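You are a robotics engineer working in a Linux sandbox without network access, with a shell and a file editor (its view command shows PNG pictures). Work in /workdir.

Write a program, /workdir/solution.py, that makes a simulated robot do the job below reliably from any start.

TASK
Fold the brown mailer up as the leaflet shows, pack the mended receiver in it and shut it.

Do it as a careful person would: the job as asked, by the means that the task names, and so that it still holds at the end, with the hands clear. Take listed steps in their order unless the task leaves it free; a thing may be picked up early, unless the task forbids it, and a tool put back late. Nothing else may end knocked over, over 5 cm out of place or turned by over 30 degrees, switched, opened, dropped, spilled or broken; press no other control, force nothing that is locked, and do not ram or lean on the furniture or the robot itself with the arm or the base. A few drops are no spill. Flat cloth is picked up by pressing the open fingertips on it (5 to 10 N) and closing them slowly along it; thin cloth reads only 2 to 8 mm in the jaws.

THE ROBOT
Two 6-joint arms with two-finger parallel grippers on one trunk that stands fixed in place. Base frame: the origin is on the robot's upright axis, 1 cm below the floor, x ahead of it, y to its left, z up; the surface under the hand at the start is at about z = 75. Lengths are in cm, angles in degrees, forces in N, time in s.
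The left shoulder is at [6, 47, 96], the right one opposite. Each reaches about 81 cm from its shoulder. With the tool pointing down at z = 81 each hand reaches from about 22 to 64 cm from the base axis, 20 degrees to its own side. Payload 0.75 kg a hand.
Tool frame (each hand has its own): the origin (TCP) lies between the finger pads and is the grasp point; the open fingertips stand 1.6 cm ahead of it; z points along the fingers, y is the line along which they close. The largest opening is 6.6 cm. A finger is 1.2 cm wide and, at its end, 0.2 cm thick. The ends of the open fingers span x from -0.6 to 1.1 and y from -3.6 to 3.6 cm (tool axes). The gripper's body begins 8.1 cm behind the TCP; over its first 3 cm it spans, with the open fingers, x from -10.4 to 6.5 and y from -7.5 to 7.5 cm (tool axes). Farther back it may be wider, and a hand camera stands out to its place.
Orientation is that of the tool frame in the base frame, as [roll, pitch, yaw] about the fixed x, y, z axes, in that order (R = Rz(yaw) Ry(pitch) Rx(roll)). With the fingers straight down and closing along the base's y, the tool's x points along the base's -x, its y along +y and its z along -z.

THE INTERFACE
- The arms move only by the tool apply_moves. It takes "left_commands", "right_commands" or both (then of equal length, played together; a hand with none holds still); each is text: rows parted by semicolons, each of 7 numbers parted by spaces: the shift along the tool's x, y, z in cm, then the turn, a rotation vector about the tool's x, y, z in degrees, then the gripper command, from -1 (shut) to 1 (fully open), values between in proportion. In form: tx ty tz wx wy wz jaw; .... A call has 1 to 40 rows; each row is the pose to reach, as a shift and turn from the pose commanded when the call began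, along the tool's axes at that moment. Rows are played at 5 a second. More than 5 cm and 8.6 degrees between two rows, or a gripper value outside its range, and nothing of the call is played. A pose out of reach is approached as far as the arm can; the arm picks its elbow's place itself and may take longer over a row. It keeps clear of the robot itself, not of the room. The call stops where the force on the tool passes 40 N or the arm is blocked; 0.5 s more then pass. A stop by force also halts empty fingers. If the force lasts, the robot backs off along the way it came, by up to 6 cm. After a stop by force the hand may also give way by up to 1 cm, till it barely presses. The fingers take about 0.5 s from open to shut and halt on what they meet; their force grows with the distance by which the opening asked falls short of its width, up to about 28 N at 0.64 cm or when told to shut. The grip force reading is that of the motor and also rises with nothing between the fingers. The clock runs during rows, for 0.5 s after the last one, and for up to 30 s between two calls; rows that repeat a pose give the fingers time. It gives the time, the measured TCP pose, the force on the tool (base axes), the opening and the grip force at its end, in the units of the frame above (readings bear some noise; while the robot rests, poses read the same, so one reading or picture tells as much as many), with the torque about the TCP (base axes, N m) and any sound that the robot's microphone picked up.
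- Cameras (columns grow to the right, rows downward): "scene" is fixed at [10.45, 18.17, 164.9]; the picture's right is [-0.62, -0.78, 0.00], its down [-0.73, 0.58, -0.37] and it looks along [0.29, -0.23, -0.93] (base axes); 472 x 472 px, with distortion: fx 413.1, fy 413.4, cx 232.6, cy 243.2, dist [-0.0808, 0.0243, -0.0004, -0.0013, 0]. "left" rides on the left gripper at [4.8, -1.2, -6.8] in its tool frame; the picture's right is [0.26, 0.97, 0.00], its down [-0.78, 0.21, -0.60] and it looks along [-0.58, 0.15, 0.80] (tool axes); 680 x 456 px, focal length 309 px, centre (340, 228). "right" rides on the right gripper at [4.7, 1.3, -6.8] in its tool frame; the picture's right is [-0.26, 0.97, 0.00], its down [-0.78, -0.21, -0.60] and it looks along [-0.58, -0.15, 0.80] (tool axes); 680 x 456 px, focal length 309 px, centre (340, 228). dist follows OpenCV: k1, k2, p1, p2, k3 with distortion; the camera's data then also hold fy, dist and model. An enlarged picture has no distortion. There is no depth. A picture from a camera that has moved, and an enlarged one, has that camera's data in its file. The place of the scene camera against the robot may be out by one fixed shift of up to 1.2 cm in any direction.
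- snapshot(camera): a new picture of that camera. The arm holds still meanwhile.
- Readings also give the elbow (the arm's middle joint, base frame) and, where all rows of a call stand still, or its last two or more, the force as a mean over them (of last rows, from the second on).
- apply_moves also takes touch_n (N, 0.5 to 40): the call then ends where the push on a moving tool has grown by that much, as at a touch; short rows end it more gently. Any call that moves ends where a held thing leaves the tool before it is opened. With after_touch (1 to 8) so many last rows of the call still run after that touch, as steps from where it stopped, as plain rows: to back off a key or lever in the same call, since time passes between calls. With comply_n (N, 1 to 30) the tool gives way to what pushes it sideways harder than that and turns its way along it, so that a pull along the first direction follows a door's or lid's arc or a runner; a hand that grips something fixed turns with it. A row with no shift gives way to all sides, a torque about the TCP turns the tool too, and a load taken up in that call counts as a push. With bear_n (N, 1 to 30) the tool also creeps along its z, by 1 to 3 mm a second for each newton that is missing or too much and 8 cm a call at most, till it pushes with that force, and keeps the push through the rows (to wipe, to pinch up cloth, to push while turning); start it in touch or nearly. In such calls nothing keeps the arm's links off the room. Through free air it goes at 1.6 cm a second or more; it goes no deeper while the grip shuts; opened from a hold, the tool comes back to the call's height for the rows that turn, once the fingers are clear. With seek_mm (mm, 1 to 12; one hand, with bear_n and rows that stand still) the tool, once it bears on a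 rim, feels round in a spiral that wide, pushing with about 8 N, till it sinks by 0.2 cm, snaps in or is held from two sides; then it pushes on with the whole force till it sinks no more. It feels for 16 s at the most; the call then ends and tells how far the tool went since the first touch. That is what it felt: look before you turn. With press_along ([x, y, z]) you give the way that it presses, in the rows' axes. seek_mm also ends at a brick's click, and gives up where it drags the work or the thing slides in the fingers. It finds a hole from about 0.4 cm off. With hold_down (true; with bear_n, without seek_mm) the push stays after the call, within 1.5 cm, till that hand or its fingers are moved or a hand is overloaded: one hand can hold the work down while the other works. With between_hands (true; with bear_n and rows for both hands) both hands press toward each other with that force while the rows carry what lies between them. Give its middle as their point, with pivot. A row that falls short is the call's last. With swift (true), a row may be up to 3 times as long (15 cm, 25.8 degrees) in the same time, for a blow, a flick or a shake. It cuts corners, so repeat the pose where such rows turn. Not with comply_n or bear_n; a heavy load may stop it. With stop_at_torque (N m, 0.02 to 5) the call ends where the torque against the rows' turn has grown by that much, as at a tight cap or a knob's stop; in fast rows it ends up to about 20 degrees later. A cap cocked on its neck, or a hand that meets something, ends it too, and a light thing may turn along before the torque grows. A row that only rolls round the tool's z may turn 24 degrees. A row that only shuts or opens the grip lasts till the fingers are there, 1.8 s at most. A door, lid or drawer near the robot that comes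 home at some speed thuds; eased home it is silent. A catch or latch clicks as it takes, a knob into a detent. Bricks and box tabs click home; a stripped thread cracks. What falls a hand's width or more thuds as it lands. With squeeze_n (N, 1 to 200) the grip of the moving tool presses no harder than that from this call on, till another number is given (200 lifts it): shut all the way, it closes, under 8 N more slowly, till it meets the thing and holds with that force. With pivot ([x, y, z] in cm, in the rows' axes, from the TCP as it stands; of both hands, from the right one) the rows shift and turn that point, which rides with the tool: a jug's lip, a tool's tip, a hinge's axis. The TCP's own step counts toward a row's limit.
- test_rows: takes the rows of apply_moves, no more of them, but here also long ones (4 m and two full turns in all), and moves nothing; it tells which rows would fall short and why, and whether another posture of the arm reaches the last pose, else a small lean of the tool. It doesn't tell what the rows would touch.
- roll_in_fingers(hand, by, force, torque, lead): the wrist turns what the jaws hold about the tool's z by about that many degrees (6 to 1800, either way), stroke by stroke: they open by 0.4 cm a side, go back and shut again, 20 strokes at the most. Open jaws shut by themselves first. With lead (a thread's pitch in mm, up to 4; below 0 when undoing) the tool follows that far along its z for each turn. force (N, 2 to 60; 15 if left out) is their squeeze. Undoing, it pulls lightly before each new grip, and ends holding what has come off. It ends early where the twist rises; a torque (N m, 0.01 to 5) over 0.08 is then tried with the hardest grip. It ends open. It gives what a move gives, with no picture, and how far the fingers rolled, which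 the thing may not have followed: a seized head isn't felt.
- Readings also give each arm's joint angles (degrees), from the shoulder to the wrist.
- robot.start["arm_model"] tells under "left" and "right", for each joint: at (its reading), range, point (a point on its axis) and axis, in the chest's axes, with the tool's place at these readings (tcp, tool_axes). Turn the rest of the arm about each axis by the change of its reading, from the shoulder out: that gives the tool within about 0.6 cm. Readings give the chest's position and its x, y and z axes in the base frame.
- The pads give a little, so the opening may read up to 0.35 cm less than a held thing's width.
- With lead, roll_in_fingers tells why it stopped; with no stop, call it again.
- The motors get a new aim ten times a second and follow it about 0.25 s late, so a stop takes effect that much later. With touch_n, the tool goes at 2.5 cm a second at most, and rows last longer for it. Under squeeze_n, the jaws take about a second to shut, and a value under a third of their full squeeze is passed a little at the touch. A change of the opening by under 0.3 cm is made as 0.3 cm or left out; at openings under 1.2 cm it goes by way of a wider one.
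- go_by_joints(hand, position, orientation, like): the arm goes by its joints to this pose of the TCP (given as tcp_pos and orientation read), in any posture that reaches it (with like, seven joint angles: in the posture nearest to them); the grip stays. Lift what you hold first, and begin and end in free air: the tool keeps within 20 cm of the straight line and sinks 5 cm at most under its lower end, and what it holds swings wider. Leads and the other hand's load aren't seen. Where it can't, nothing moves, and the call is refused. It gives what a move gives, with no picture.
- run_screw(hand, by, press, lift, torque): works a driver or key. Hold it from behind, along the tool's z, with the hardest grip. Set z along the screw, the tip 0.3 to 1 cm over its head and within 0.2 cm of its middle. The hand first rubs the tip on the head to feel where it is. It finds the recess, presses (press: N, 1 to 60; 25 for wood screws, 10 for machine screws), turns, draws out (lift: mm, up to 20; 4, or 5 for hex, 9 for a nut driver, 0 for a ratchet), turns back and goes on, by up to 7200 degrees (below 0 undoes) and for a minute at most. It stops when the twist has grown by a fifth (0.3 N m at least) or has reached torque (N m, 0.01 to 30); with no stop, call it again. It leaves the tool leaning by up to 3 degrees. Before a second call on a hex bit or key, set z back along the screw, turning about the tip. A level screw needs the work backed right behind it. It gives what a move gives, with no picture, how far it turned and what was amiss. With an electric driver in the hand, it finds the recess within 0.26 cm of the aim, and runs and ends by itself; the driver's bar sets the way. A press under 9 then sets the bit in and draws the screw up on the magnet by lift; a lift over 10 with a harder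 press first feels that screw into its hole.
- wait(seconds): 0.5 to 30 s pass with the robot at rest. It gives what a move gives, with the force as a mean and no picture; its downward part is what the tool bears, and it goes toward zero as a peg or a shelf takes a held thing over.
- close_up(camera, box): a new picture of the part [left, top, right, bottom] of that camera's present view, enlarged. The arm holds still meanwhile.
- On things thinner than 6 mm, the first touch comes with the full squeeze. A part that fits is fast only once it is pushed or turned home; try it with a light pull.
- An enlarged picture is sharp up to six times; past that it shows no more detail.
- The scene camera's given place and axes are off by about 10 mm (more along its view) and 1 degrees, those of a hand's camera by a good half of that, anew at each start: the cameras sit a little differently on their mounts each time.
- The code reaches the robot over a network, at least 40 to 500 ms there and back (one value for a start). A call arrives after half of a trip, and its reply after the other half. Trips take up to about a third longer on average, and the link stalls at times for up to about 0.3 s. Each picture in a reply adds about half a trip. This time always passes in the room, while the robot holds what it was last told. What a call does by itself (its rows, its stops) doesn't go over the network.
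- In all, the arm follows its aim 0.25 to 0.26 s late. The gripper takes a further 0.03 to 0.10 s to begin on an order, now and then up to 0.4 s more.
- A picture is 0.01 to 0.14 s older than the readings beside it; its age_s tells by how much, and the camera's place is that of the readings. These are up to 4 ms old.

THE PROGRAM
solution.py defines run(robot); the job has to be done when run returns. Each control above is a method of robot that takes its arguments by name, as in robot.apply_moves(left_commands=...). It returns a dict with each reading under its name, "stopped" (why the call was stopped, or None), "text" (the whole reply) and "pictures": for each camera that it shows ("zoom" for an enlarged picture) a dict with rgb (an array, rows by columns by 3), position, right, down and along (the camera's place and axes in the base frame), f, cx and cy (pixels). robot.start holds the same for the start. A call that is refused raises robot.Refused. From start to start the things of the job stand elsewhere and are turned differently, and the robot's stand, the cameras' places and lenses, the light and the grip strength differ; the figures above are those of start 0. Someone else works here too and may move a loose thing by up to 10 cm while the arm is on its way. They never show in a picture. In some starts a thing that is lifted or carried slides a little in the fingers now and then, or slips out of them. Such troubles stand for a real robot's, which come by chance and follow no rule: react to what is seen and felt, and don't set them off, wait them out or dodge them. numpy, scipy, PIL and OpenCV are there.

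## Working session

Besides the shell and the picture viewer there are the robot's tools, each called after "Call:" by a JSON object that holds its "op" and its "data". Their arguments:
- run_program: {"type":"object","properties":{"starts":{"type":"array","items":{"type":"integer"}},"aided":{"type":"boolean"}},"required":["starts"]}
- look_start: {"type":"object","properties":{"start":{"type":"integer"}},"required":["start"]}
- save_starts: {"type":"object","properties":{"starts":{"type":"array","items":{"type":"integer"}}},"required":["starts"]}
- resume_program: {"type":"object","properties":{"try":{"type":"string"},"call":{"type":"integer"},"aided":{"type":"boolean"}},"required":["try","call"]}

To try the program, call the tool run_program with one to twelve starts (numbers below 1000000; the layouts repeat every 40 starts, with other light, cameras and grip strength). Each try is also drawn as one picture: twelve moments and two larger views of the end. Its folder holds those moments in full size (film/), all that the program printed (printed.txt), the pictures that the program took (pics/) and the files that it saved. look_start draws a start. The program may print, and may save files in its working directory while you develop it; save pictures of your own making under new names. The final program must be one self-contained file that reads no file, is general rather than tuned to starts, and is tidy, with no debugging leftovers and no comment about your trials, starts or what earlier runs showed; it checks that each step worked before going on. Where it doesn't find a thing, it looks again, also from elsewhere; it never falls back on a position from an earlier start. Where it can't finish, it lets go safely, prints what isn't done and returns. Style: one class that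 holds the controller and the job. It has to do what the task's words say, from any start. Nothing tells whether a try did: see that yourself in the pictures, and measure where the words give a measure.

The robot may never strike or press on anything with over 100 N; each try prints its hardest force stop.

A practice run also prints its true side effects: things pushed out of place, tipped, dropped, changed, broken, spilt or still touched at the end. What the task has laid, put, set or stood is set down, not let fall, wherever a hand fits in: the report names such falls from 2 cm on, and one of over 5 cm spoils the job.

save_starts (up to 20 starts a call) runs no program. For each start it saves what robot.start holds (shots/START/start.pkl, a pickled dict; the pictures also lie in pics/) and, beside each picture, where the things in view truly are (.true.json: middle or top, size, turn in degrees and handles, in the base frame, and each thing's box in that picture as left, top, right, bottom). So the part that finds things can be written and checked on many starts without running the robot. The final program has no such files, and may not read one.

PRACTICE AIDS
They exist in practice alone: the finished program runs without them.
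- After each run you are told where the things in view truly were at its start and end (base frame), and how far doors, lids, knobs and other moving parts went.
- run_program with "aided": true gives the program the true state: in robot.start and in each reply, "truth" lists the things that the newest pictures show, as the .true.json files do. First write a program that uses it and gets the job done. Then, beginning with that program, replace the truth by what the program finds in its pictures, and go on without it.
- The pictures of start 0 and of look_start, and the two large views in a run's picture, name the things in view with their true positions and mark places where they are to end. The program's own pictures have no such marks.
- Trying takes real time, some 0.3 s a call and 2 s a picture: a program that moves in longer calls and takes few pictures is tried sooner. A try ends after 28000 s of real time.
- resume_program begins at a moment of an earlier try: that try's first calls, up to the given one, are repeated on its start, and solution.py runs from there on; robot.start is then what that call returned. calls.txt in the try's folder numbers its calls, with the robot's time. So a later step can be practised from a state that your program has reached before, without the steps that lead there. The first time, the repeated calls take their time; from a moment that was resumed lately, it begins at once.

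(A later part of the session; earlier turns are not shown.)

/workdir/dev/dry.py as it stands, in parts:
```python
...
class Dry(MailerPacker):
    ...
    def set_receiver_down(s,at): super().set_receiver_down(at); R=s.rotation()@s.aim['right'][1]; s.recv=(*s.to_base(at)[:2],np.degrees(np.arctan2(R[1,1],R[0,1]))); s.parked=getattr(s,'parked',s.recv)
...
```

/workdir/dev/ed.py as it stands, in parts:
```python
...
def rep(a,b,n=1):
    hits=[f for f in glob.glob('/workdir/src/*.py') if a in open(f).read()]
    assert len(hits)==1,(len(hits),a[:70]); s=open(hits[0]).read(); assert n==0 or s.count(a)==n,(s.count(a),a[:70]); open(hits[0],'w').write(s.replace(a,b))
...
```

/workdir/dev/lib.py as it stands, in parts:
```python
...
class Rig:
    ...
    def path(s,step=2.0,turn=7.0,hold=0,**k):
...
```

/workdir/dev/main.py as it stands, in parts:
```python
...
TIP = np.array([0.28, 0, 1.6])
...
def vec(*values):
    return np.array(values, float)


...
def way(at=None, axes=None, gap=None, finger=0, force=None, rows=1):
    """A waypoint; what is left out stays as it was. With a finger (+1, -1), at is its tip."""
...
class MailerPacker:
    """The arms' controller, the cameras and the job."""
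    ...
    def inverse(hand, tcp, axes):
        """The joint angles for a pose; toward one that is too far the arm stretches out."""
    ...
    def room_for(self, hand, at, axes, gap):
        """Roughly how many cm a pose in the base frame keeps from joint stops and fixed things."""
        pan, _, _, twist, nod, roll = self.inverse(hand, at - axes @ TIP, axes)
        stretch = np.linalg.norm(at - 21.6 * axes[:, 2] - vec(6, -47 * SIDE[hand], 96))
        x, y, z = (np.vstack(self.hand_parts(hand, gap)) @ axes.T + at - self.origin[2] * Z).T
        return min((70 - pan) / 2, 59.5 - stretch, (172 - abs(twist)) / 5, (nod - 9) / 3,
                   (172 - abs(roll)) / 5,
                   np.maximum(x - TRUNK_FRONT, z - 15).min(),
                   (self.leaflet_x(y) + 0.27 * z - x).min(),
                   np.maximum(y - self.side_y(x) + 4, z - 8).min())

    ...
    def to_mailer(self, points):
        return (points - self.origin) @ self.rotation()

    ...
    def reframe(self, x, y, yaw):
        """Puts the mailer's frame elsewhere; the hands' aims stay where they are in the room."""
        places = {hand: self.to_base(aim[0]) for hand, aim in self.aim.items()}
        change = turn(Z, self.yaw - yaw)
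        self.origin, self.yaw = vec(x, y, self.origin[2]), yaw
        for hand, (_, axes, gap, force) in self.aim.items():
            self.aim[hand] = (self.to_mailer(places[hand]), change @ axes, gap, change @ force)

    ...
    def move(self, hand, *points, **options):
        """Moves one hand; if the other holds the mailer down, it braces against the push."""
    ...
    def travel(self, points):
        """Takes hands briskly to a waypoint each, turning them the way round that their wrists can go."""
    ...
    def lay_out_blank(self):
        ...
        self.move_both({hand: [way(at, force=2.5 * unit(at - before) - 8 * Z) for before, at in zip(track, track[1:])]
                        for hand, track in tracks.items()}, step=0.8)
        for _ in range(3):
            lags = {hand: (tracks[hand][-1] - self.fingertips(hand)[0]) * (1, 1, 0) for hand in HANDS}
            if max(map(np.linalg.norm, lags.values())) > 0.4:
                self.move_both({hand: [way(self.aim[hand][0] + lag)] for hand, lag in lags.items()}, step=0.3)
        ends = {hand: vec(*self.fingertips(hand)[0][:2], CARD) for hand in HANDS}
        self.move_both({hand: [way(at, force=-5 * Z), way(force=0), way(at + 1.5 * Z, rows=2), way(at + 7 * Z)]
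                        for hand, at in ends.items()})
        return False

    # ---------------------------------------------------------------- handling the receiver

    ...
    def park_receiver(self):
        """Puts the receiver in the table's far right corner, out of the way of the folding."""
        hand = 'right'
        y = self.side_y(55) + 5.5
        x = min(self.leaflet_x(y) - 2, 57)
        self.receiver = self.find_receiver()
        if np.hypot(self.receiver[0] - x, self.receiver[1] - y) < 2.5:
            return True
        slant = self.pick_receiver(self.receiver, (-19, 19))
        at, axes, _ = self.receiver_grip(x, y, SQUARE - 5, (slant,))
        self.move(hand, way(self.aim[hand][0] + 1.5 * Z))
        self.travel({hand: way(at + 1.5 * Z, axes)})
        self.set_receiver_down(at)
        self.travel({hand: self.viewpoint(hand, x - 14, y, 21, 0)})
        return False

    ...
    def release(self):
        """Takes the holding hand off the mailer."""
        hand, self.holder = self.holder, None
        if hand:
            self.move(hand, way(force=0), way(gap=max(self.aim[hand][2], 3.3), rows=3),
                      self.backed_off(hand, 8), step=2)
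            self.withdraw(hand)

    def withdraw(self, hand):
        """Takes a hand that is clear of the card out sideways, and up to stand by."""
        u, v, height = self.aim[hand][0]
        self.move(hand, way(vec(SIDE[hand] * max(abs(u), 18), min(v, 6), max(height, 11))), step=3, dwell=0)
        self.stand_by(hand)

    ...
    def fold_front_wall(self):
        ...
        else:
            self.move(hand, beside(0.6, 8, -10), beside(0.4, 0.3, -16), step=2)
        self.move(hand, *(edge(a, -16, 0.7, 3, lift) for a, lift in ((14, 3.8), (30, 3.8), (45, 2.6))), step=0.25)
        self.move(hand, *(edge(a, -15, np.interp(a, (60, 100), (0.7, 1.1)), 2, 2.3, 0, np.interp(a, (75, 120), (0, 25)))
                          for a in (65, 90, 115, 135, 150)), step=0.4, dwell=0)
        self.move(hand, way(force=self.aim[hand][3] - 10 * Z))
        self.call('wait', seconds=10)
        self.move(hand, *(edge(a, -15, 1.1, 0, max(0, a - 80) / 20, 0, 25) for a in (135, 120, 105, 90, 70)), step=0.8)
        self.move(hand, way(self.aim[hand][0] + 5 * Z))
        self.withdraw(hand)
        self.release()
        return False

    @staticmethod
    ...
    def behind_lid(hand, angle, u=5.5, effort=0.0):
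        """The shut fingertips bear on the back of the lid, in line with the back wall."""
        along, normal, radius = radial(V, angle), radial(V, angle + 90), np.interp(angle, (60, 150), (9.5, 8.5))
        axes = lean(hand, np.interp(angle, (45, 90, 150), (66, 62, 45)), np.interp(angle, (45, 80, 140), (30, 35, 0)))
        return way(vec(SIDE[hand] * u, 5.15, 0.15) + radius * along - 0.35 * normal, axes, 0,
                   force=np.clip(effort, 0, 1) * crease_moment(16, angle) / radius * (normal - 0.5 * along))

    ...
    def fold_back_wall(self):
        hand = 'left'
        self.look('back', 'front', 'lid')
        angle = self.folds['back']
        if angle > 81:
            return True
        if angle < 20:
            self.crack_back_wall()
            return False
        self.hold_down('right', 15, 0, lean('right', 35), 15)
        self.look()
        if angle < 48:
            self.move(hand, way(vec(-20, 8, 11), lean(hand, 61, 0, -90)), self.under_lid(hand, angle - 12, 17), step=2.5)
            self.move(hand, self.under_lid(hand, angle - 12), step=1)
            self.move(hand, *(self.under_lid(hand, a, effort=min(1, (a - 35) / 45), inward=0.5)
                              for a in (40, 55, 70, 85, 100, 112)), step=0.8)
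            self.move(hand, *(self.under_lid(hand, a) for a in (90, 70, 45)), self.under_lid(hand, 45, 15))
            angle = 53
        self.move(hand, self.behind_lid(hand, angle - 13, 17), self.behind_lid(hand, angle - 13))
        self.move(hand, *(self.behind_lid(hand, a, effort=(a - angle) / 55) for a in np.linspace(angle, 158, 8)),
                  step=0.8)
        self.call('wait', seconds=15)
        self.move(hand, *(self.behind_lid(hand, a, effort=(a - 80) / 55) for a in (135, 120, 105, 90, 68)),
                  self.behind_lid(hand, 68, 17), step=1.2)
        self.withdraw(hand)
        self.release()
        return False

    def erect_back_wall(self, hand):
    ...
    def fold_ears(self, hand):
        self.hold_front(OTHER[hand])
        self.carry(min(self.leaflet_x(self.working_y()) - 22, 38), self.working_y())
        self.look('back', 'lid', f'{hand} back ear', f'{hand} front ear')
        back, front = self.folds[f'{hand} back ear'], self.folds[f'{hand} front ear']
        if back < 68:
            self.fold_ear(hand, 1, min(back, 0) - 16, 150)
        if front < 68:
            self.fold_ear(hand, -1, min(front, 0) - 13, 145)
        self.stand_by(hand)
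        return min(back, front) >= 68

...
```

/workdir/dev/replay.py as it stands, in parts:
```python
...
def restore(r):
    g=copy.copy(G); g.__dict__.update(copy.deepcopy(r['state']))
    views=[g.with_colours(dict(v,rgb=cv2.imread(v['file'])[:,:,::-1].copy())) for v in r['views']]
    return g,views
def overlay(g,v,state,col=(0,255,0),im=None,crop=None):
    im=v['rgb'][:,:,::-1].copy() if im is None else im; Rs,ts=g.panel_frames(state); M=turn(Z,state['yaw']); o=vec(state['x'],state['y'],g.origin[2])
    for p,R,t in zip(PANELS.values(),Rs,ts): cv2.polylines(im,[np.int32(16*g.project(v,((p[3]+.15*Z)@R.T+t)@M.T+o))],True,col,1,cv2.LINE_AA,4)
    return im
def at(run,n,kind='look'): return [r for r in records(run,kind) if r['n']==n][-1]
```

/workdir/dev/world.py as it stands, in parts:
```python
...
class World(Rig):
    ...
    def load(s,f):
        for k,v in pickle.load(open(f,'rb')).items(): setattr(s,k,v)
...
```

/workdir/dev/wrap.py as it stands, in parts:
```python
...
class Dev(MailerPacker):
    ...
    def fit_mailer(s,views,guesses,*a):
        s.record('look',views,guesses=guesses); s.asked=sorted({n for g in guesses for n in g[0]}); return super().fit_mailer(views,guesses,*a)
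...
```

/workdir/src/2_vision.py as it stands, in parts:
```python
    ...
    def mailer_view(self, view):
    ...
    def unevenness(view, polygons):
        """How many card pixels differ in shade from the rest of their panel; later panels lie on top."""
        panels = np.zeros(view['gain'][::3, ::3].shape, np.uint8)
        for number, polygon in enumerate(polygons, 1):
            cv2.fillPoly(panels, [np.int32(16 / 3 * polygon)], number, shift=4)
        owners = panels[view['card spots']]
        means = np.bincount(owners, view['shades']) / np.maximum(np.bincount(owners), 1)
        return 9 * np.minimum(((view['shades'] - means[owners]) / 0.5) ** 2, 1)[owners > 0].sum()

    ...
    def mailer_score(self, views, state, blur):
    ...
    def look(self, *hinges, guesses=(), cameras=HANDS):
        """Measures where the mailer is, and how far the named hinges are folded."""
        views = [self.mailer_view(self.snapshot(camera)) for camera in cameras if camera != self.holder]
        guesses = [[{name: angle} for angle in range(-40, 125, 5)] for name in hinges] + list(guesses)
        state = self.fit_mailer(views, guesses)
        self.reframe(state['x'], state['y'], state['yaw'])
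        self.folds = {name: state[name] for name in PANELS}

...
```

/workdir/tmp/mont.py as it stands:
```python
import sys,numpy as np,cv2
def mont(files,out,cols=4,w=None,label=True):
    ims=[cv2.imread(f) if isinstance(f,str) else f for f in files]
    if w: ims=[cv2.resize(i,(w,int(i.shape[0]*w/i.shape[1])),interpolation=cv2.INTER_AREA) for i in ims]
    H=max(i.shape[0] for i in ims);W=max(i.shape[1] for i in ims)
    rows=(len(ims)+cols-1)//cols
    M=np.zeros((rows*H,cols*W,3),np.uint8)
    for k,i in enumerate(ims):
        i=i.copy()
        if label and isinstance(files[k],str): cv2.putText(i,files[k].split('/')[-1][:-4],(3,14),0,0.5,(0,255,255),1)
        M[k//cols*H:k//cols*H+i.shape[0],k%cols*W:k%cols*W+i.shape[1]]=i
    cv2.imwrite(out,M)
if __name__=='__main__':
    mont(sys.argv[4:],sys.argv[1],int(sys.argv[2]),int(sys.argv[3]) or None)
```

```bash
cd /workdir && cat dev/wrap.py && cat build lg && cat dev/ed.py && cat dev/replay.py && cat dev/evallook.py
```

```text
from main import *
import pickle,time,traceback
np.set_printoptions(precision=2,suppress=True,linewidth=200)
TRUE={'front':'front wall','back':'back wall','lid':'lid','tuck':'tuck flap'}; ABBR={'front':'FW','back':'BW','lid':'LID','tuck':'tk'}
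for _h in HANDS:
    for _a,_b,_c in (('front ear','front ear','fe'),('back ear','back ear','be'),('wing','lid wing','w'),('outer','outer wall','O'),('top','wall top','T'),('inner','inner wall','I')):
        TRUE[f'{_h} {_a}']=f'{_h} {_b}'; ABBR[f'{_h} {_a}']=_h[0]+_c
class Dev(MailerPacker):
    def __init__(s,robot):
        s.T={}; s.seen=set(); s.n=0; s.rec=[]; s.last={}; s.npic=0; super().__init__(robot); s.note(robot.start); s.t0=time.time(); open('log.txt','w')
    def log(s,*a):
        with open('log.txt','a') as f: print(*a,file=f)
    def note(s,r):
        for t in r.get('truth') or []: s.T[t['name']]=t; s.seen.add(t['name'])
    def call(s,control,**k):
        if control in('apply_moves','wait'): s.seen=set()
        s.n+=1; r=super().call(control,**k); s.note(r)
        if control=='apply_moves':
            extra=[l[:110] for l in r['text'].split('\n') if not l.startswith(('clock','left_','right_','chest','left joints','right joints','stops so far','stopped in'))]
            if extra or r['stopped'] and ('left the tool' not in r['stopped'] or s.carrying): s.log('  !!',s.n,(r['stopped'] or '')[:90],extra)
        return r
    def snapshot(s,camera):
        new=camera not in s.fresh_views; v=super().snapshot(camera)
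        if new: s.npic+=1; v['pic']=s.npic; v['n']=s.n
        return v
    def tf(s,fresh=True): return {k:s.T['brown mailer '+v]['now'] for k,v in TRUE.items() if 'brown mailer '+v in (s.seen if fresh else s.T)}
    def move_both(s,ways,**k):
        super().move_both(ways,**k); t=s.tf(); ch={k:v for k,v in t.items() if abs(v-s.last.get(k,0))>2.5}; s.last.update(ch)
        fr=[f for f in traceback.extract_stack() if f.name not in('move','move_both','<dictcomp>')][-1]
        s.log('    .',s.n,fr.name,*[f"{h[0]}{(s.fingertips(h)[0]-s.aim[h][0]).round(1)}g{s.gap(h):.1f}" for h in ways if h!=k.get('resting')],*[f'{ABBR[k]}={v:.0f}' for k,v in ch.items()])
    def perr(s):
        m=s.T.get('brown mailer')
        return f"at{np.r_[s.origin,s.yaw].round(1)}"+(f" err{np.r_[s.origin-m['centre']+[0,0,.15],s.yaw-m['yaw']].round(1)}{'' if 'brown mailer' in s.seen else '(old)'}"+(f" tilt{m['tilt']}" if m['tilt'] else '') if m else '')
    def state(s): return {k:v for k,v in s.__dict__.items() if k not in('robot','rec','panel_map','edges','rim','fresh_views','t0')}|{'reading':{k:v for k,v in s.reading.items() if k!='pictures'}}
    def record(s,kind,views,**k):
        s.rec.append(pickle.dumps(dict(kind=kind,state=s.state(),views=[{a:b for a,b in v.items() if a not in('rgb','bright','warm','clear','gain','slopes')} for v in views],**k)))
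    def fit_mailer(s,views,guesses,*a):
        s.record('look',views,guesses=guesses); s.asked=sorted({n for g in guesses for n in g[0]}); return super().fit_mailer(views,guesses,*a)
    def look(s,*a,**k):
        t=time.process_time(); r=super().look(*a,**k); T=s.tf()
        s.log('  look',s.n,s.perr(),*[f"{ABBR[n]}={s.folds[n]:.0f}/{T[n]:.0f}" if n in T else f"{ABBR[n]}={s.folds[n]:.0f}/?" for n in s.asked],f'{time.process_time()-t:.0f}s'); return r
    def find_blank(s,views):
        s.record('find',views); r=super().find_blank(views); s.log('  find',r,s.perr()); return r
    def fit_arms(s,views):
        s.record('arms',views); t=time.process_time(); r=super().fit_arms(views); s.log('  arms',r,s.perr(),f'{time.process_time()-t:.0f}s'); return r
    def survey_table(s,views):
        s.record('table',views); super().survey_table(views); s.log('  table',s.leaflet,s.table_side)
    def spot_receiver(s,view,*a):
        s.record('receiver',[view]); r=super().spot_receiver(view,*a); m=s.T.get('mended receiver')
        s.log('  recv',s.n,r and np.round(r,1),m and (f"err{np.r_[np.subtract(r[:2],m['centre'][:2]),(r[2]-m['yaw']+90)%180-90].round(1)}" if r else f"true{m['centre']}"),'' if 'mended receiver' in s.seen else '(old)'); return r
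    def let_go(s):
        s.log('  TROUBLE',s.n,traceback.format_exc().strip().split('\n')[-1][:150],[f.name for f in traceback.extract_tb(__import__('sys').exc_info()[2])][1:-3]); super().let_go()
    def achieve(s,name,step,*a):
        s.log(f"== {s.index} {name} n{s.n} clock{s.reading['clock']:.0f} real{time.time()-s.t0:.0f}"); pickle.dump(s.state(),open(f'step{s.index}.pkl','wb'))
        r=super().achieve(name,step,*a); s.index+=1; return r
    def steps(s): return super().steps()[s.index:s.until]
    def take_over(s):
        if s.__dict__.pop('skip',0): return
        super().take_over()
def devrun(robot,until=None,resume=None,cls=None):
    cls=cls or Dev
    if resume:
        d=pickle.load(open(f'/workdir/runs/{resume}.pkl','rb'))
        if 'left_tcp_pos' not in robot.start: robot.start={**d['reading'],**robot.start}
    g=cls(robot); g.index=0
    if resume: g.__dict__.update(d); g.skip=1; g.npic=0
    g.until=until
    try: g.work()
    except Exception: g.log('CRASH',traceback.format_exc()[-900:]); print('CRASH')
    g.log(f"END n{g.n} clock{g.reading['clock']:.0f} real{time.time()-g.t0:.0f}",*[f'{ABBR[k]}={v:.0f}' for k,v in g.tf(False).items() if abs(v)>2]); pickle.dump(g.state(),open('end.pkl','wb')); pickle.dump(g.rec,open('rec.pkl','wb'))
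#!/bin/bash
# build            : final solution.py
# build dev 'ARGS' : logging wrapper, ARGS are keyword arguments of devrun
cd /workdir; (cat src/1_head.py; echo; cat src/2_vision.py; echo; cat src/3_job.py) > dev/main.py
if [ "$1" = dev ]; then (cat dev/main.py; echo; sed '/^from main import/d' dev/wrap.py; echo "def run(robot): devrun(robot,$2)") > solution.py; else cp dev/main.py solution.py; fi
python3 -c "import ast;ast.parse(open('/workdir/solution.py').read())"
#!/bin/bash
# lg RUNNO [from] [to] : log without moves; V=1 with moves
R=$(ls -d runs/${1/\//_start}  2>/dev/null || ls -d runs/$1_* | tail -1); echo "#### $R"
awk -v a=${2:-0} -v b=${3:-99} '/^==/{k=$2} k>=a&&k<=b' $R/log.txt | if [ -z "$V" ]; then grep -v '^    \.'; elif [ "$V" = 2 ]; then cat; else grep -v '^    \..*g[0-9.]*$'; fi | sed "s/  */ /g; s/\[ /[/g; s/ \]/]/g; s/\. / /g; s/\.\]/]/g; s/\b0\././g;s/-0 /0 /g" | cut -c1-200
import glob
def rep(a,b,n=1):
    hits=[f for f in glob.glob('/workdir/src/*.py') if a in open(f).read()]
    assert len(hits)==1,(len(hits),a[:70]); s=open(hits[0]).read(); assert n==0 or s.count(a)==n,(s.count(a),a[:70]); open(hits[0],'w').write(s.replace(a,b))
def method(name,text):
    """replace a whole method (decorator line kept)"""
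    import re
    for f in glob.glob('/workdir/src/*.py'):
        s=open(f).read(); k=f'\n    def {name}('
        if k in s:
            a=s.index(k)+1; m=re.search(r'\n\n(    (def |@|# -)|\ndef )',s[a:]); b=a+m.start()+1 if m else len(s)
            open(f,'w').write(s[:a]+text.strip('\n')+'\n'+s[b:] if text else s[:a]+s[b+1:]); return
    assert 0,name
import sys; sys.path.insert(0,'/workdir/dev'); sys.path.insert(0,'/workdir/tmp')
from wrap import *
from dry import Fake
from mont import mont
import glob,os,copy
G=MailerPacker(Fake())
def records(run,kind=None):
    d=f'/workdir/runs/{run.replace("/","_start")}'; fs=sorted(f for f in glob.glob(d+'/pics/*.png') if not os.path.basename(f).startswith('000'))
    R=[pickle.loads(r) for r in pickle.load(open(d+'/rec.pkl','rb'))]; n=pickle.load(open(d+'/end.pkl','rb'))['npic']; fs=fs[-n:]
    for r in R:
        r['run']=run; r['n']=r['state']['n']
        for v in r['views']: v['file']=fs[v['pic']-1]; assert v['camera'] in v['file']
        T=r['state']['T']; r['true']={k:T['brown mailer '+v]['now'] for k,v in TRUE.items() if 'brown mailer '+v in T}
    return [r for r in R if kind in(None,r['kind'])]
def restore(r):
    g=copy.copy(G); g.__dict__.update(copy.deepcopy(r['state']))
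    views=[g.with_colours(dict(v,rgb=cv2.imread(v['file'])[:,:,::-1].copy())) for v in r['views']]
    return g,views
def overlay(g,v,state,col=(0,255,0),im=None,crop=None):
    im=v['rgb'][:,:,::-1].copy() if im is None else im; Rs,ts=g.panel_frames(state); M=turn(Z,state['yaw']); o=vec(state['x'],state['y'],g.origin[2])
    for p,R,t in zip(PANELS.values(),Rs,ts): cv2.polylines(im,[np.int32(16*g.project(v,((p[3]+.15*Z)@R.T+t)@M.T+o))],True,col,1,cv2.LINE_AA,4)
    return im
def at(run,n,kind='look'): return [r for r in records(run,kind) if r['n']==n][-1]
import sys; sys.path.insert(0,'/workdir/dev')
from replay import *
from multiprocessing import Pool
cv2.setNumThreads(1)
def one(r):
    g,vs=restore(r); vs=[g.mailer_view(v) for v in vs]; gs=[[{list(o[0])[0]:a} for a in range(-40,125,5)] if len(o)>25 and len(o[0])==1 else o for o in r['guesses']]
    t=time.time(); st=g.fit_mailer(vs,gs); m=r['state']['T']['brown mailer']; names={n for o in gs for n in o[0]}
    e={n:st[n]-r['true'][n] for n in names if 'brown mailer '+TRUE[n] in r['state']['seen']}
    return r['run'],r['n'],e,(st['x']-m['centre'][0],st['y']-m['centre'][1],st['yaw']-m['yaw']),time.time()-t,{n:r['true'][n] for n in e}
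if __name__=='__main__':
    R=[r for run in sys.argv[1:] for d in sorted(glob.glob(f'/workdir/runs/{run.replace("/","_start")}'+('' if '/' in run else '_*'))) for r in records(d.split('/')[-1],'look') if r['guesses']]
    out=Pool(2).map(one,R); E={}
    for run,n,e,p,t,T in out:
        for k,v in e.items(): E.setdefault(ABBR[k],[]).append(v)
        bad={ABBR[k]:f'{T[k]+v:.0f}/{T[k]:.0f}' for k,v in e.items() if abs(v)>8}
        if bad or max(abs(p[0]),abs(p[1]))>.9: print(run,n,bad,np.round(p,1))
    print(len(out),'t',np.mean([o[4] for o in out]).round(1),' '.join(f'{k}:{np.median(v):.1f}±{1.48*np.median(abs(v-np.median(v))):.1f}({len(v)})' for k,v in sorted(E.items())))
```

```bash
cd /workdir && cat dev/dry.py; ls; ls tries 2>/dev/null | tail -10; nproc; free -g
```

```text
"""dry run: kinematic checks of the whole job with nominal folds"""
import sys; sys.path.insert(0,'/workdir/dev')
from wrap import *
import box
class Fake:
    class Refused(Exception): pass
    def __init__(s):
        s.start={'text':'','stopped':None,'clock':0}
        for h,y in (('left',22),('right',-10)): s.start.update({h+'_tcp_pos':[35,y,104],h+'_orientation':[180,0,180],h+'_finger_gap':6.6})
    def __getattr__(s,n): return lambda **k:s.start
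OLD={k:(v if v[-1] not in 'OTI' or v=='LID' else v.upper()) for k,v in ABBR.items()}
class Dry(MailerPacker):
    def __init__(s,foot,seam,pose,recv,slope=0,card=False):
        super().__init__(Fake()); s.leaflet=vec(foot,-slope); s.table_side=vec(seam-35*slope,slope); s.true=pose; s.recv=recv; s.out={}; s.prev={}; s.env=[]; s.card=card; s.cur=''
    def warn(s,k,v,lim):
        fr=[f for f in traceback.extract_stack() if f.filename.endswith('main.py') and f.name not in('move','move_both','spin_to','stand_by','withdraw')][-1]
        key=(s.cur,f'{fr.name}:{fr.lineno}',k)
        if v<lim: s.out[key]=min(s.out.get(key,99),round(float(v),1))
    def interpolate(s,ways,step,swing):
        rows=super().interpolate(ways,step,swing); N=len(next(iter(rows.values())))
        for i in range(N-1,-1,-2):
            P={h:(rows[h][i] if h in rows else s.aim[h])[:3] for h in HANDS}
            if i%4<2 and np.linalg.norm(P['left'][0]-P['right'][0])<32: c=box.clearance(P); s.warn(c[1],c[0],.6)
            for h in rows:
                p,R,g=P[h]; q=s.joints_for(h,p,R); Q=np.vstack([a for a,_ in box.hulls(h,round(g*2)/2)])@R.T+p; x,y,z=(s.to_base(Q)-s.origin[2]*Z).T
                for k,v,l in (('q1',70-q[0],1),('elbow',q[2],24),('q4',175-abs(q[3]),4),('q5',q[4],9),('q6',175-abs(q[5]),4),('trunk',np.maximum(x-17.7,z-15).min(),.3),('leaflet',np.maximum(s.leaflet_x(y)+.27*z-x,s.side_y(x)+18-y).min(),.8),('wheels',np.maximum(y-s.side_y(x)+4,z-8).min(),0)): s.warn(h[0]+' '+k,v,l)
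                if h in s.prev: s.warn(h[0]+' jump',-abs(q-s.prev[h]).max() if i<N-1 else 0,-40)
                s.prev[h]=q
                if h=='right' and 'receiver' not in s.cur and 'finding' not in s.cur: s.env.append((s.cur,np.c_[x,y,z][z<3.4]))
                if s.card and step>=1.5 and 'fold' in s.cur+'fold'*('tuck' in s.cur or 'lid' in s.cur or 'pack' in s.cur):
                    for w in box.card_clear(h,p,R,g,{OLD[k]:v for k,v in s.folds.items() if k in OLD},.3).split():
                        if 'table' not in w: s.warn(h[0]+' '+w.split('@')[0],float(w.split(':')[1]),.3)
        return rows
    def play(s,rows,**k):
        for h,L in rows.items():
            P=[s.command[h]]+[l[:2] for l in L]
            s.warn('row cm',5-max(np.linalg.norm(a[0]-b[0]) for a,b in zip(P,P[1:])),.3); s.warn('row deg',8.6-max(np.degrees(Rotation.from_matrix(a[1].T@b[1]).magnitude()) for a,b in zip(P,P[1:])),.2)
            s.command[h]=L[-1][:2]; p,R,g,_=s.aim[h]; R=s.rotation()@R
            s.reading.update({h+'_tcp_pos':s.to_base(p)-R@TIP,h+'_orientation':Rotation.from_matrix(R).as_euler('xyz',degrees=True),h+'_finger_gap':4.34 if g==0 and 'receiver' in s.cur else g})
    def snapshot(s,c): return {'camera':c}
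    def look(s,*a,**k): pass
    def find_blank(s,v): s.reframe(*s.true); return True
    def fit_arms(s,v): return True
    fit_mount=note_table_colour=survey_table=look
    def spot_receiver(s,v,*a): return s.recv
    def set_receiver_down(s,at): super().set_receiver_down(at); R=s.rotation()@s.aim['right'][1]; s.recv=(*s.to_base(at)[:2],np.degrees(np.arctan2(R[1,1],R[0,1]))); s.parked=getattr(s,'parked',s.recv)
    def move_both(s,ways,**k):
        f=sys._getframe(1)
        super().move_both(ways,**k)
        if f.f_code.co_name in('lay_out_blank','drag') and 'ends' in f.f_locals: s.reframe(*f.f_locals['goal']); s.laid=f.f_locals['goal']
    def call(s,c,**k):
        if c=='wait':
            f=sys._getframe(1); n=f.f_code.co_name; L=f.f_locals
            s.folds.update({'fold_front_wall':lambda:{'front':87},'fold_back_wall':lambda:{'back':88,'lid':6},'fold_ear':lambda:{f"{L['hand']} {'back' if L['end']>0 else 'front'} ear":87},'fold_wing':lambda:{L['hand']+' wing':85},'shut_lid':lambda:{'lid':90,'tuck':92}}.get(n,dict)())
        return super().call(c,**k)
    def crack_back_wall(s): super().crack_back_wall(); s.folds['back']=34
    def latch_side_wall(s,h): s.folds.update(zip([h+' outer',h+' top',h+' inner'],(90,82,98))); s.clicked=True; super().latch_side_wall(h); s.clicked=True
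    def crease_tuck(s): r=super().crease_tuck(); s.folds['tuck']=51; return r
    def let_go(s): raise
    def achieve(s,name,*a): s.cur=name; return super().achieve(name,*a)
    def near_parked(s):
        out={}
        for n,Q in s.env:
            if len(Q):
                d=abs((Q-[*s.parked[:2],1.2])@turn(Z,s.parked[2]))-RECEIVER/2; out[n]=min(out.get(n,99),round(float(d.max(1).min()),1))
        return {k:v for k,v in out.items() if v<1.5}
if __name__=='__main__':
    g=Dry(*eval(sys.argv[1])); g.work(); print('laid',g.laid,'parked',np.round(g.parked),g.near_parked())
    by={}
    for (a,b,c),v in g.out.items(): by.setdefault((a,b),[]).append(f'{c} {v}')
    for (a,b),v in by.items(): print(a.split(' ',2)[-1],b,'; '.join(v))
build
dev
lg
pics
runs
shots
show
solution.py
src
start0
tmp
2
               total        used        free      shared  buff/cache   available
Mem:               3           0           3           0           0           3
Swap:              0           0           0
```

```bash
cd /workdir && grep -h -A1 '!!' runs/095_start1/log.txt runs/095_start8/log.txt | head -20; python3 - <<'E'
import pickle
d=pickle.load(open('shots/0/start.pkl','rb')) if __import__('os').path.exists('shots/0/start.pkl') else None
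print(d['arm_model']['right'])
print(d['right_joint angles'], d['right_tcp_pos'])
import sys; sys.path.insert(0,'dev')
from main import *
print(MailerPacker.inverse('right',vec(*d['right_tcp_pos']),Rotation.from_euler('xyz',d['right_orientation'],degrees=True).as_matrix()))
E
```

```text
  !! 37  ['right hand out of reach, approached as far as the arm can: row 18 (row 18: joint 2 at its end (1 is at the sho']
  TROUBLE 39 RuntimeError: a pose was out of reach ['park_receiver', 'travel']
--
  !! 37  ['right hand out of reach, approached as far as the arm can: row 10 (row 10: joint 2 at its end (1 is at the sho']
  TROUBLE 39 RuntimeError: a pose was out of reach ['park_receiver', 'travel']
{'at': [53.17, 21.91, 0.0, 64.08, -0.06, 94.99, 52.88], 'range': [[-175.0, 175.0], [-104.0, 70.0], [0.0, 0.0], [2.0, 178.0], [-175.0, 175.0], [-105.0, 126.0], [-175.0, 175.0]], 'point': [[6.0, -47.0, -4.81], [6.0, -47.0, 0.0], [6.0, -47.0, 0.0], [16.02, -33.62, 25.61], [27.98, -17.65, 27.01], [33.96, -9.66, 27.71], [33.86, -9.81, 17.24]], 'axis': [[0.0, 0.0, 1.0], [-0.8005, 0.5994, 0.0], [0.0, 0.0, 0.0], [-0.8005, 0.5994, 0.0], [0.5979, 0.7985, 0.07], [-0.8004, 0.5995, -0.001], [-0.0094, -0.0143, -0.9999]], 'slides': [False, False, False, False, False, False, False], 'tcp': [33.78, -9.95, 7.74], 'tool_axes': [[-1.0, -0.0042, 0.0087], [-0.0043, 0.9999, -0.0142], [-0.0086, -0.0143, -0.9999]]}
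[53.2, 21.9, 0.0, 64.1, -0.1, 95.0, 52.9] [33.78, -9.96, 103.74]
[ 5.31657826e+01  2.18666024e+01  6.41507913e+01 -8.30300820e-02
  9.49223570e+01  5.29558458e+01]
```

```bash
cd /workdir && V=2 ./lg 095/1 1 1; python3 dev/dry.py "60,-24,(32,10,-80),(45,-10,30),0" | head -20
```

```text
#### runs/095_start1
== 1 putting the receiver aside n27 clock37 real30
  28 travel r[.1 0 0]g6.6
 recv 29 [38.8 -9.5 156] err[.6 .3 0] 
  30 travel r[.1 0 -.2]g6.6
 recv 31 [38.6 -9.5 157] err[.4 .3 1] 
  32 travel r[.1 0 -.1]g6.6
 recv 33 [38.6 -9.5 157] err[.4 .3 1] 
  34 pick_receiver r[.2 -.1 -.1]g6.6
  35 pick_receiver r[.1 0 -.2]g4.3
  36 park_receiver r[.1 -.1 -.1]g4.3
 !! 37 ['right hand out of reach, approached as far as the arm can: row 18 (row 18: joint 2 at its end (1 is at the sho']
 TROUBLE 39 RuntimeError: a pose was out of reach ['park_receiver', 'travel']
  42 let_go l[0 0 .1]g6.6
  43 withdraw l[.1 -.1 -0]g6.6
  44 travel l[0 -.1 -0]g6.6
  45 let_go r[.9 -.9 .6]g6.3
  46 withdraw r[.2 0 .1]g6.3
  47 travel r[0 0 .2]g6.6
  48 travel r[.1 0 0]g6.6
 recv 49 [47 -12.9 106] err[.7 .4 -1] 
  50 travel r[.1 -.1 .3]g6.6
 recv 51 [46.7 -12.9 108] err[.4 .4 1] 
  52 travel r[.3 -.1 -.2]g6.6
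 recv 53 [46.7 -12.8 107] err[.4 .5 0] 
  54 pick_receiver r[.2 -.1 -.1]g6.6
  55 pick_receiver r[0 .1 -.1]g4.3
  56 park_receiver r[.1 -.2 -.1]g4.3
  57 travel r[.1 0 0]g4.3
  58 set_receiver_down r[.2 -.1 -.2]g4.3
  59 set_receiver_down r[.2 -.1 -0]g5.8
  60 travel r[.2 -.1 .1]g6.5
  61 travel r[.2 -.2 .1]g6.5
 recv 62 [57.3 -16 86] err[.8 .4 2] 
The receiver is packed and the mailer is shut.
laid [  35.14    8.   -125.  ] parked [ 57. -19. -95.] {}
```

```bash
cd /workdir && cat > /tmp/e.py <<'E'
import sys; sys.path.insert(0,'/workdir/dev')
from ed import *
rep("pan, _, _, twist, nod, roll = self.inverse(hand, at - axes @ TIP, axes)","_, lift, _, twist, nod, roll = self.inverse(hand, at - axes @ TIP, axes)")
rep("min((70 - pan) / 2,","min((70 - lift) / 2,")
rep("""        self.move(hand, way(self.aim[hand][0] + 1.5 * Z))
        self.travel({hand: way(at + 1.5 * Z, axes)})
        self.set_receiver_down(at)
""","""        turning_place = self.to_mailer(vec(40, y + 2, self.origin[2] + at[2] + 1.5))
        self.move(hand, way(self.aim[hand][0] + 1.5 * Z), way(turning_place), step=2.5, dwell=0)
        self.travel({hand: way(turning_place, axes)})
        self.move(hand, way(at + 1.5 * Z), step=2.5)
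        self.set_receiver_down(at)
""")
rep("""                        for hand, at in ends.items()})
        return False
""","""                        for hand, at in ends.items()})
        self.reframe(*goal)
        return False
""")
E
python3 /tmp/e.py && sed -i "s/('q1',70-q\[0\],1)/('lift',70-q[1],1)/; s/: s.reframe(\*f.f_locals\['goal'\]); s.laid/: s.laid/" dev/dry.py && ./build dev "" && time python3 dev/evallook.py 094/3 095/1 095/3 095/8
```

```text
094_start3 113 {'FW': '118/90'} [-0.1 -0.1 -0.5]
094_start3 113 {'FW': '118/90'} [-0.2 -0.1 -0.5]
094_start3 113 {'FW': '116/90'} [-0.1 -0.2 -0.5]
094_start3 127 {'BW': '10/1'} [ 0.2 -0.1  0. ]
095_start1 137 {'FW': '124/91'} [0.2 0.2 1. ]
095_start1 149 {'BW': '27/0'} [0.2 0.3 1. ]
095_start3 102 {'FW': '118/90'} [-0.2 -0.2 -0. ]
095_start3 102 {'FW': '116/90'} [-0.  -0.2 -0. ]
095_start3 102 {'FW': '116/90'} [-0.  -0.2 -0. ]
095_start3 116 {'BW': '10/1'} [-0.3 -0.1  1.2]
095_start8 124 {'FW': '118/91'} [ 0.4 -0.4 -0.1]
095_start8 124 {'FW': '118/91'} [ 0.4 -0.3 -0.1]
095_start8 124 {'FW': '117/91'} [ 0.5 -0.4 -0.1]
095_start8 136 {'BW': '10/0'} [ 0.4 -0.3 -0.9]
57 t 0.7 BW:2.5±2.8(29) FW:1.0±6.7(21) LID:-0.8±1.2(20) lbe:1.2±0.9(20) lfe:-0.3±0.9(24)
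real	0m24.729s
user	0m41.014s
sys	0m0.569s
```

```bash
cd /workdir && V=1 ./lg 095/3 3 6
```

```text
#### runs/095_start3
== 3 folding the front wall n82 clock140 real109
 look 82 at[38.9 7.1 74.5 -88.6] err[-.1 -.1 -.3 -.6] FW=-3/0 0s
 look 85 at[39 7.1 74.5 -88.6] err[0 -.2 -.3 -.6] 0s
  88 fold_front_wall l[-.1 -.3 -.3]g6.6 FW=24
  89 fold_front_wall l[.1 -.2 0]g6.6 FW=8
  90 fold_front_wall l[0 -.1 -.1]g6.6 FW=44
  91 fold_front_wall l[.1 -1 .1]g4.7 FW=144 lfe=-18 rfe=-18
  92 fold_front_wall l[0 -.9 -.1]g4.5 FW=147 lfe=-29 rfe=-29
  94 fold_front_wall l[0 0 0]g5.5 FW=90 lfe=-22 rfe=-22
 look 102 at[39 7.1 74.5 -89] err[0 -.2 -.3 -0] FW=90/90 0s
== 4 folding the back wall n102 clock204 real185
 look 102 at[39 7.1 74.5 -89] err[0 -.2 -.3 -0] BW=0/? FW=90/90 LID=-1/? 1s
 look 102 at[39 7.1 74.5 -89] err[0 -.2 -.3 -0] FW=90/90 0s
 look 108 at[37.8 4.4 74.5 -89.8] err[-.2 -.1 -.3 -.8] 0s
  112 crack_back_wall r[.1 .2 .1]g0.2 FW=97
  113 release r[0 0 0]g3.3 FW=89
 look 116 at[38.2 4 74.5 -90.6] err[-.1 -.1 -1 .4] tilt5 BW=10/1 FW=84/? 0s
  117 hold_down r[0 0 .1]g2.5 lw=3
  118 hold_down r[0 0 .2]g2.5 FW=83 BW=9 lw=10
  119 crack_back_wall l[0 -.2 -.1]g3.4 BW=78 LID=3 lw=15
  120 crack_back_wall l[.1 -.1 .2]g6.6 BW=34 lw=4
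 look 127 at[38 3.8 74.5 -92.2] err[-.2 -.1 -.3 -.2] BW=35/? FW=83/82 LID=-1/? 1s
 look 130 at[38.2 4.1 74.5 -92.2] err[0 .1 -.3 -.2] 0s
  133 fold_back_wall l[-.1 0 -.2]g3.3 BW=119 lw=12
  134 fold_back_wall l[.1 -.1 .1]g4.0 lw=4
  135 fold_back_wall l[0 .1 .1]g0.0 BW=58
  136 fold_back_wall l[-.2 1.5 1.1]g0.0 LID=21 lbe=-8 lw=0 rbe=-8
  138 fold_back_wall l[.1 -.1 .1]g0.0 FW=74 BW=89 lbe=-14 rbe=-14
  140 travel l[.1 0 -0]g6.6 LID=8
 look 145 at[38.1 3.9 74.5 -92.4] err[-.1 -.1 -.3 -.4] BW=90/? FW=75/? LID=8/? 1s
== 5 folding the left ears n145 clock349 real309
 look 145 at[38.1 4 74.5 -92.4] err[-.1 0 -.3 -.4] FW=75/? 0s
  148 hold_front r[0 -.2 .1]g0.2 FW=90
 look 149 at[37.8 4 74.5 -92.2] err[-.1 -.1 -.3 -.2] BW=88/87 lbe=-14/? lfe=-20/-22 LID=8/8 1s
  151 fold_ear l[.1 .1 .1]g0.0 BW=79 lbe=151
  153 fold_ear l[0 -.1 0]g0.0 lbe=87
  155 fold_ear l[.3 -.4 .1]g0.0 lfe=157
  157 fold_ear l[0 -.1 .1]g0.0 lfe=91
 look 159 at[37.8 3.9 74.5 -92.2] err[-.1 -.1 -.3 -.2] BW=80/79 lbe=87/87 lfe=3/91 LID=7/8 1s
  161 fold_ear l[.3 -.3 0]g0.0 lfe=157
  163 fold_ear l[.1 0 .1]g0.0 lfe=94
 look 165 at[37.7 3.9 74.5 -92.2] err[-.2 -.1 -.3 -.2] BW=80/79 lbe=88/87 lfe=4/94 LID=7/8 1s
  167 fold_ear l[.4 -.4 .1]g0.0 lfe=160
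  169 fold_ear l[.1 -.1 .1]g0.0 lfe=95
 look 171 at[37.7 3.9 74.5 -92.2] err[-.2 -.1 -.3 -.2] BW=80/79 lbe=88/87 lfe=2/95 LID=8/8 1s
  173 fold_ear l[.4 -.4 .1]g0.0 lfe=159
  175 fold_ear l[.1 -.1 .1]g0.0 lfe=95
 look 177 at[37.7 3.8 74.5 -92.2] err[-.1 -.2 -.3 -.2] BW=80/79 lbe=88/87 lfe=3/95 LID=8/8 1s
  179 fold_ear l[.4 -.5 .1]g0.0 lfe=161
  181 fold_ear l[.1 -.2 .2]g0.0 lfe=96
 look 183 at[37.7 3.9 74.5 -92.2] err[-.1 -.1 -.3 -.2] BW=80/79 lbe=88/87 lfe=4/96 LID=8/8 1s
  185 fold_ear l[.5 -.5 .1]g0.0 lfe=160
  187 fold_ear l[0 -.1 .1]g0.0 lfe=96
END n191 clock537 real495 FW=90 BW=80 LID=8 lfe=96 lbe=87 lw=2 rfe=-22 rbe=-14
```

```bash
cd /workdir && cat > /tmp/v.py <<'E'
import sys; sys.path.insert(0,'/workdir/dev')
from replay import *
r=at('095/3',102); g,vs=restore(r); vs=[g.mailer_view(v) for v in vs]
base={**g.folds,'x':g.origin[0],'y':g.origin[1],'yaw':g.yaw}
for ear in (0,-22):
  for sh in (1,0):
    if not sh: g.unevenness=lambda *a:0
    else: g.__dict__.pop('unevenness',None)
    print(ear,sh,[(a,int(g.mailer_score(vs,{**base,'front':a,'left front ear':ear,'right front ear':ear},1)/100)) for a in range(70,125,5)])
ims=[overlay(g,v,{**base,'front':117},(0,0,255),overlay(g,v,{**base,'front':90,'left front ear':-22,'right front ear':-22})) for v in vs]
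cv2.imwrite('/workdir/show/a.png',np.hstack(ims))
E
python3 /tmp/v.py
```

```text
0 1 [(70, 838), (75, 852), (80, 863), (85, 875), (90, 884), (95, 873), (100, 881), (105, 892), (110, 899), (115, 903), (120, 899)]
0 0 [(70, 913), (75, 927), (80, 939), (85, 949), (90, 958), (95, 941), (100, 935), (105, 932), (110, 931), (115, 932), (120, 931)]
-22 1 [(70, 832), (75, 845), (80, 860), (85, 883), (90, 905), (95, 888), (100, 887), (105, 889), (110, 890), (115, 891), (120, 888)]
-22 0 [(70, 907), (75, 920), (80, 938), (85, 961), (90, 982), (95, 960), (100, 948), (105, 940), (110, 936), (115, 934), (120, 931)]
```

View /workdir/show/a.png

```text
The path /workdir/show/a.png does not exist. Please provide a valid path.
```

```bash
cd /workdir && cat show | head; sed -i 's#/workdir/show/#/workdir/tmp/#' /tmp/v.py && python3 /tmp/v.py >/dev/null
```

```text
#!/bin/bash
# show [cols] [width] [run] : log + montage of the latest run
R=${3:-$(ls -d runs/* | sort -V | tail -1)}; echo $R; sed "s/  */ /g; s/\[ /[/g" $R/log.txt | cut -c1-300; tail -5 $R/printed.txt
python3 tmp/mont.py tmp/a.png ${1:-5} ${2:-320} $(ls $R/pics/*.png | grep -v /000_ | tail -${N:-3})
```

View /workdir/tmp/a.png

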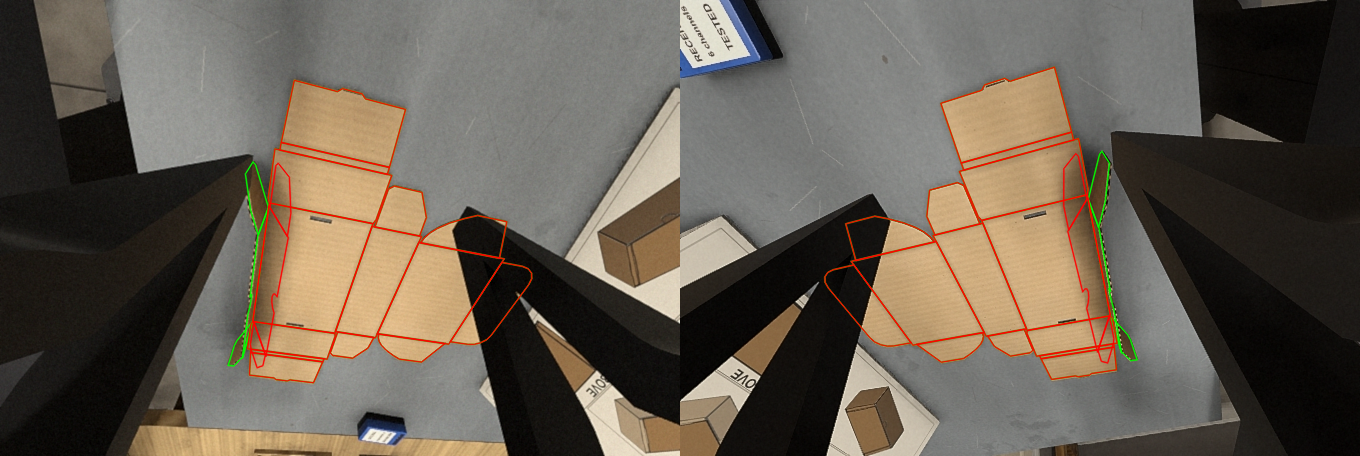

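```bash
cd /workdir && cat > /tmp/e.py <<'E'
import sys; sys.path.insert(0,'/workdir/dev')
from ed import *
rep("range(-40, 125, 5)","range(-40, 101, 5)")
rep("""        self.move(hand, way(self.aim[hand][0] + 5 * Z))
        self.withdraw(hand)
        self.release()
""","""        self.move(hand, way(self.aim[hand][0] + 5 * Z))
        self.withdraw(hand)
        self.release()
        self.folds.update({'left front ear': -22, 'right front ear': -22})  # the side flaps bend them back
""")
rep("""                  self.behind_lid(hand, 68, 17), step=1.2)
        self.withdraw(hand)
        self.release()
""","""                  self.behind_lid(hand, 68, 17), step=1.2)
        self.withdraw(hand)
        self.release()
        self.folds.update({'left back ear': -14, 'right back ear': -14})
""")
rep("return 9 * np.minimum(","return 5 * np.minimum(")
E
python3 /tmp/e.py; ./build dev ""; sed -i "s/range(-40,125,5)/range(-40,101,5)/; s/^    t=time.time(); st=/    for n,a in (('front',-22),('back',-14)):\n        for h in HANDS:\n            if g.folds[f'{h} {n} ear']==0 and r['true'][n]>60: g.folds[f'{h} {n} ear']=a\n    t=time.time(); st=/" dev/evallook.py;  python3 dev/evallook.py 094/3 095/1 095/3 095/8
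```

```text
094_start3 127 {'BW': '10/1'} [ 0.1 -0.1  0.2]
095_start1 149 {'BW': '28/0'} [0.4 0.3 0.2]
095_start3 116 {'BW': '11/1'} [-0.  -0.1  0. ]
095_start8 136 {'BW': '10/0'} [ 0.5 -0.3 -0.9]
57 t 0.6 BW:2.8±3.1(29) FW:-0.5±0.7(21) LID:-0.9±1.4(20) lbe:1.5±0.9(20) lfe:-0.4±1.5(24)
```

```bash
cd /workdir && cat > /tmp/e.py <<'E'
import sys; sys.path.insert(0,'/workdir/dev')
from ed import *
rep("""        state = self.fit_mailer(views, guesses)
""","""        if not self.holder:
            shifts = itertools.product(np.arange(-10, 11, 2.5), repeat=2)
            guesses.insert(0, [{'x': self.origin[0] + dx, 'y': self.origin[1] + dy} for dx, dy in shifts])
        state = self.fit_mailer(views, guesses)
""")
rep("min(front, 0) - 13, 145)","min(front, 0) - 13, 138)")
E
python3 /tmp/e.py; sed -i "s/s.asked=sorted({n for g in guesses for n in g\[0\]})/s.asked=sorted({n for g in guesses for n in g[0] if n in PANELS})/" dev/wrap.py; sed -i "s/names={n for o in gs for n in o\[0\]}/names={n for o in gs for n in o[0] if n in PANELS}/" dev/evallook.py; ./build dev "resume='095_start3/step5'"; python3 dev/dry.py "60,-24,(32,10,-80),(45,-10,30),0"; python3 dev/dry.py "58,-20,(32,10,-80),(45,-10,130),0"; python3 dev/dry.py "66,-38,(32,10,-80),(55,-30,60),0"
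```

```text
The receiver is packed and the mailer is shut.
laid [  35.14    8.   -125.  ] parked [ 57. -19. -95.] {}
The receiver is packed and the mailer is shut.
laid [  34.06   12.   -130.  ] parked [ 56. -15.  85.] {}
front wall fold_front_wall:1140 l trunk -0.2
receiver pack_receiver:1054 r trunk -0.8
The receiver is packed and the mailer is shut.
laid [ 38.5   7.  -90. ] parked [ 57. -33. -95.] {}
```

Call:
{"op": "resume_program", "data": {"try": "095_start3", "call": 145, "aided": true}}

```text
start 3: the program ran to its end; ended at 947 s after 191 calls; force stops 0; side effects: none; picture: runs/096_start3/film.png
truly, at the start (base frame, cm): brown mailer middle [39.1, 11.0, 75.0], turned -74.0 degrees; mended receiver middle [46.9, -15.1, 76.1], turned -118.0 degrees; brown mailer inside top [39.5, 11.1, 75.2], turned -74.0 degrees; brown mailer left wall top middle [35.3, 24.5, 75.0], turned to -0.0 degrees (shut 90.0, open 0.0); brown mailer left outer wall middle [36.1, 21.6, 75.0], turned to -0.0 degrees (shut 90.0, open 0.0); brown mailer left inner wall middle [34.5, 27.2, 75.0], turned to -0.0 degrees (shut 90.0, open 0.0); brown mailer left front ear middle [29.0, 18.8, 75.0], turned to -0.0 degrees (shut 90.0, open 0.0); brown mailer left back ear middle [43.7, 22.9, 75.0], turned to 0.0 degrees (shut 90.0, open 0.0); brown mailer front wall middle [31.6, 8.9, 75.0], turned to 0.0 degrees (shut 90.0, open 0.0); brown mailer back wall middle [46.6, 13.1, 75.0], turned to -0.0 degrees (shut 90.0, open 0.0); brown mailer left lid wing middle [51.6, 23.9, 75.0], turned to 0.0 degrees (shut 90.0, open 0.0); brown mailer lid middle [54.0, 15.2, 75.0], turned to -0.0 degrees (shut 90.0, open 0.0); brown mailer right front ear middle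 [34.5, -0.9, 75.0], turned to -0.0 degrees (shut 90.0, open 0.0); brown mailer right outer wall middle [42.1, 0.4, 75.0], turned to -0.0 degrees (shut 90.0, open 0.0); brown mailer right back ear middle [49.2, 3.2, 75.0], turned to 0.0 degrees (shut 90.0, open 0.0); brown mailer right inner wall middle [43.7, -5.3, 75.0], turned to -0.0 degrees (shut 90.0, open 0.0)
truly, at the end (base frame, cm): brown mailer right wall top middle [36.2, -4.2, 80.4], turned to 85.6 degrees (shut 90.0, open 0.0); brown mailer left wall top middle [36.3, 11.8, 80.3], turned to 94.8 degrees (shut 90.0, open 0.0); brown mailer left outer wall middle [36.3, 12.1, 77.7], turned to 89.5 degrees (shut 90.0, open 0.0); brown mailer right outer wall middle [36.2, -4.6, 77.7], turned to 89.5 degrees (shut 90.0, open 0.0); brown mailer left lid wing middle [36.3, 11.0, 78.2], turned to 88.8 degrees (shut 90.0, open 0.0); brown mailer right lid wing middle [36.2, -3.5, 78.2], turned to 88.8 degrees (shut 90.0, open 0.0); brown mailer right inner wall middle [36.2, -3.9, 77.8], turned to 93.6 degrees (shut 90.0, open 0.0); brown mailer left inner wall middle [36.3, 11.4, 77.7], turned to 84.4 degrees (shut 90.0, open 0.0); brown mailer lid middle [36.2, 3.8, 80.1], turned to 91.2 degrees (shut 90.0, open 0.0); brown mailer back wall middle [41.3, 3.7, 77.7], turned to 91.4 degrees (shut 90.0, open 0.0); brown mailer tuck flap middle [31.3, 3.8, 77.6], turned to 88.3 degrees (shut 90.0, open 0.0); brown mailer front wall middle [31.0, 3.8, 77.7], turned to 89.0 degrees (shut 90.0, open 0.0); racing wheel middle [41.4, -36.6, 78.5], turned 6.0 degrees; racing wheel middle [49.7, -35.7, 78.5], turned 6.0 degrees; wheel board middle [45.8, -39.5, 75.5], turned -84.0 degrees; car battery middle [62.2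, -33.5, 76.0], turned -84.0 degrees
truly, parts that move: brown mailer left wall top turns from 90 (shut) to 0 (open) degrees: -0 at the start, -0 to 98.4 on the way, 94.8 at the end; brown mailer left outer wall turns from 90 (shut) to 0 (open) degrees: -0 at the start, -0.1 to 90.4 on the way, 89.5 at the end; brown mailer left inner wall turns from 90 (shut) to 0 (open) degrees: -0 at the start, -0 to 109.5 on the way, 84.4 at the end; brown mailer left front ear turns from 90 (shut) to 0 (open) degrees: -0 at the start, -45.1 to 148.7 on the way, 89.4 at the end; brown mailer left back ear turns from 90 (shut) to 0 (open) degrees: 0 at the start, -28.7 to 150.3 on the way, 89.5 at the end; brown mailer front wall turns from 90 (shut) to 0 (open) degrees: 0 at the start, 0 to 151 on the way, 89 at the end; brown mailer back wall turns from 90 (shut) to 0 (open) degrees: -0 at the start, -0 to 119 on the way, 91.4 at the end; brown mailer left lid wing turns from 90 (shut) to 0 (open) degrees: 0 at the start, -15.5 to 144.6 on the way, 88.8 at the end
The receiver is packed and the mailer is shut.
```

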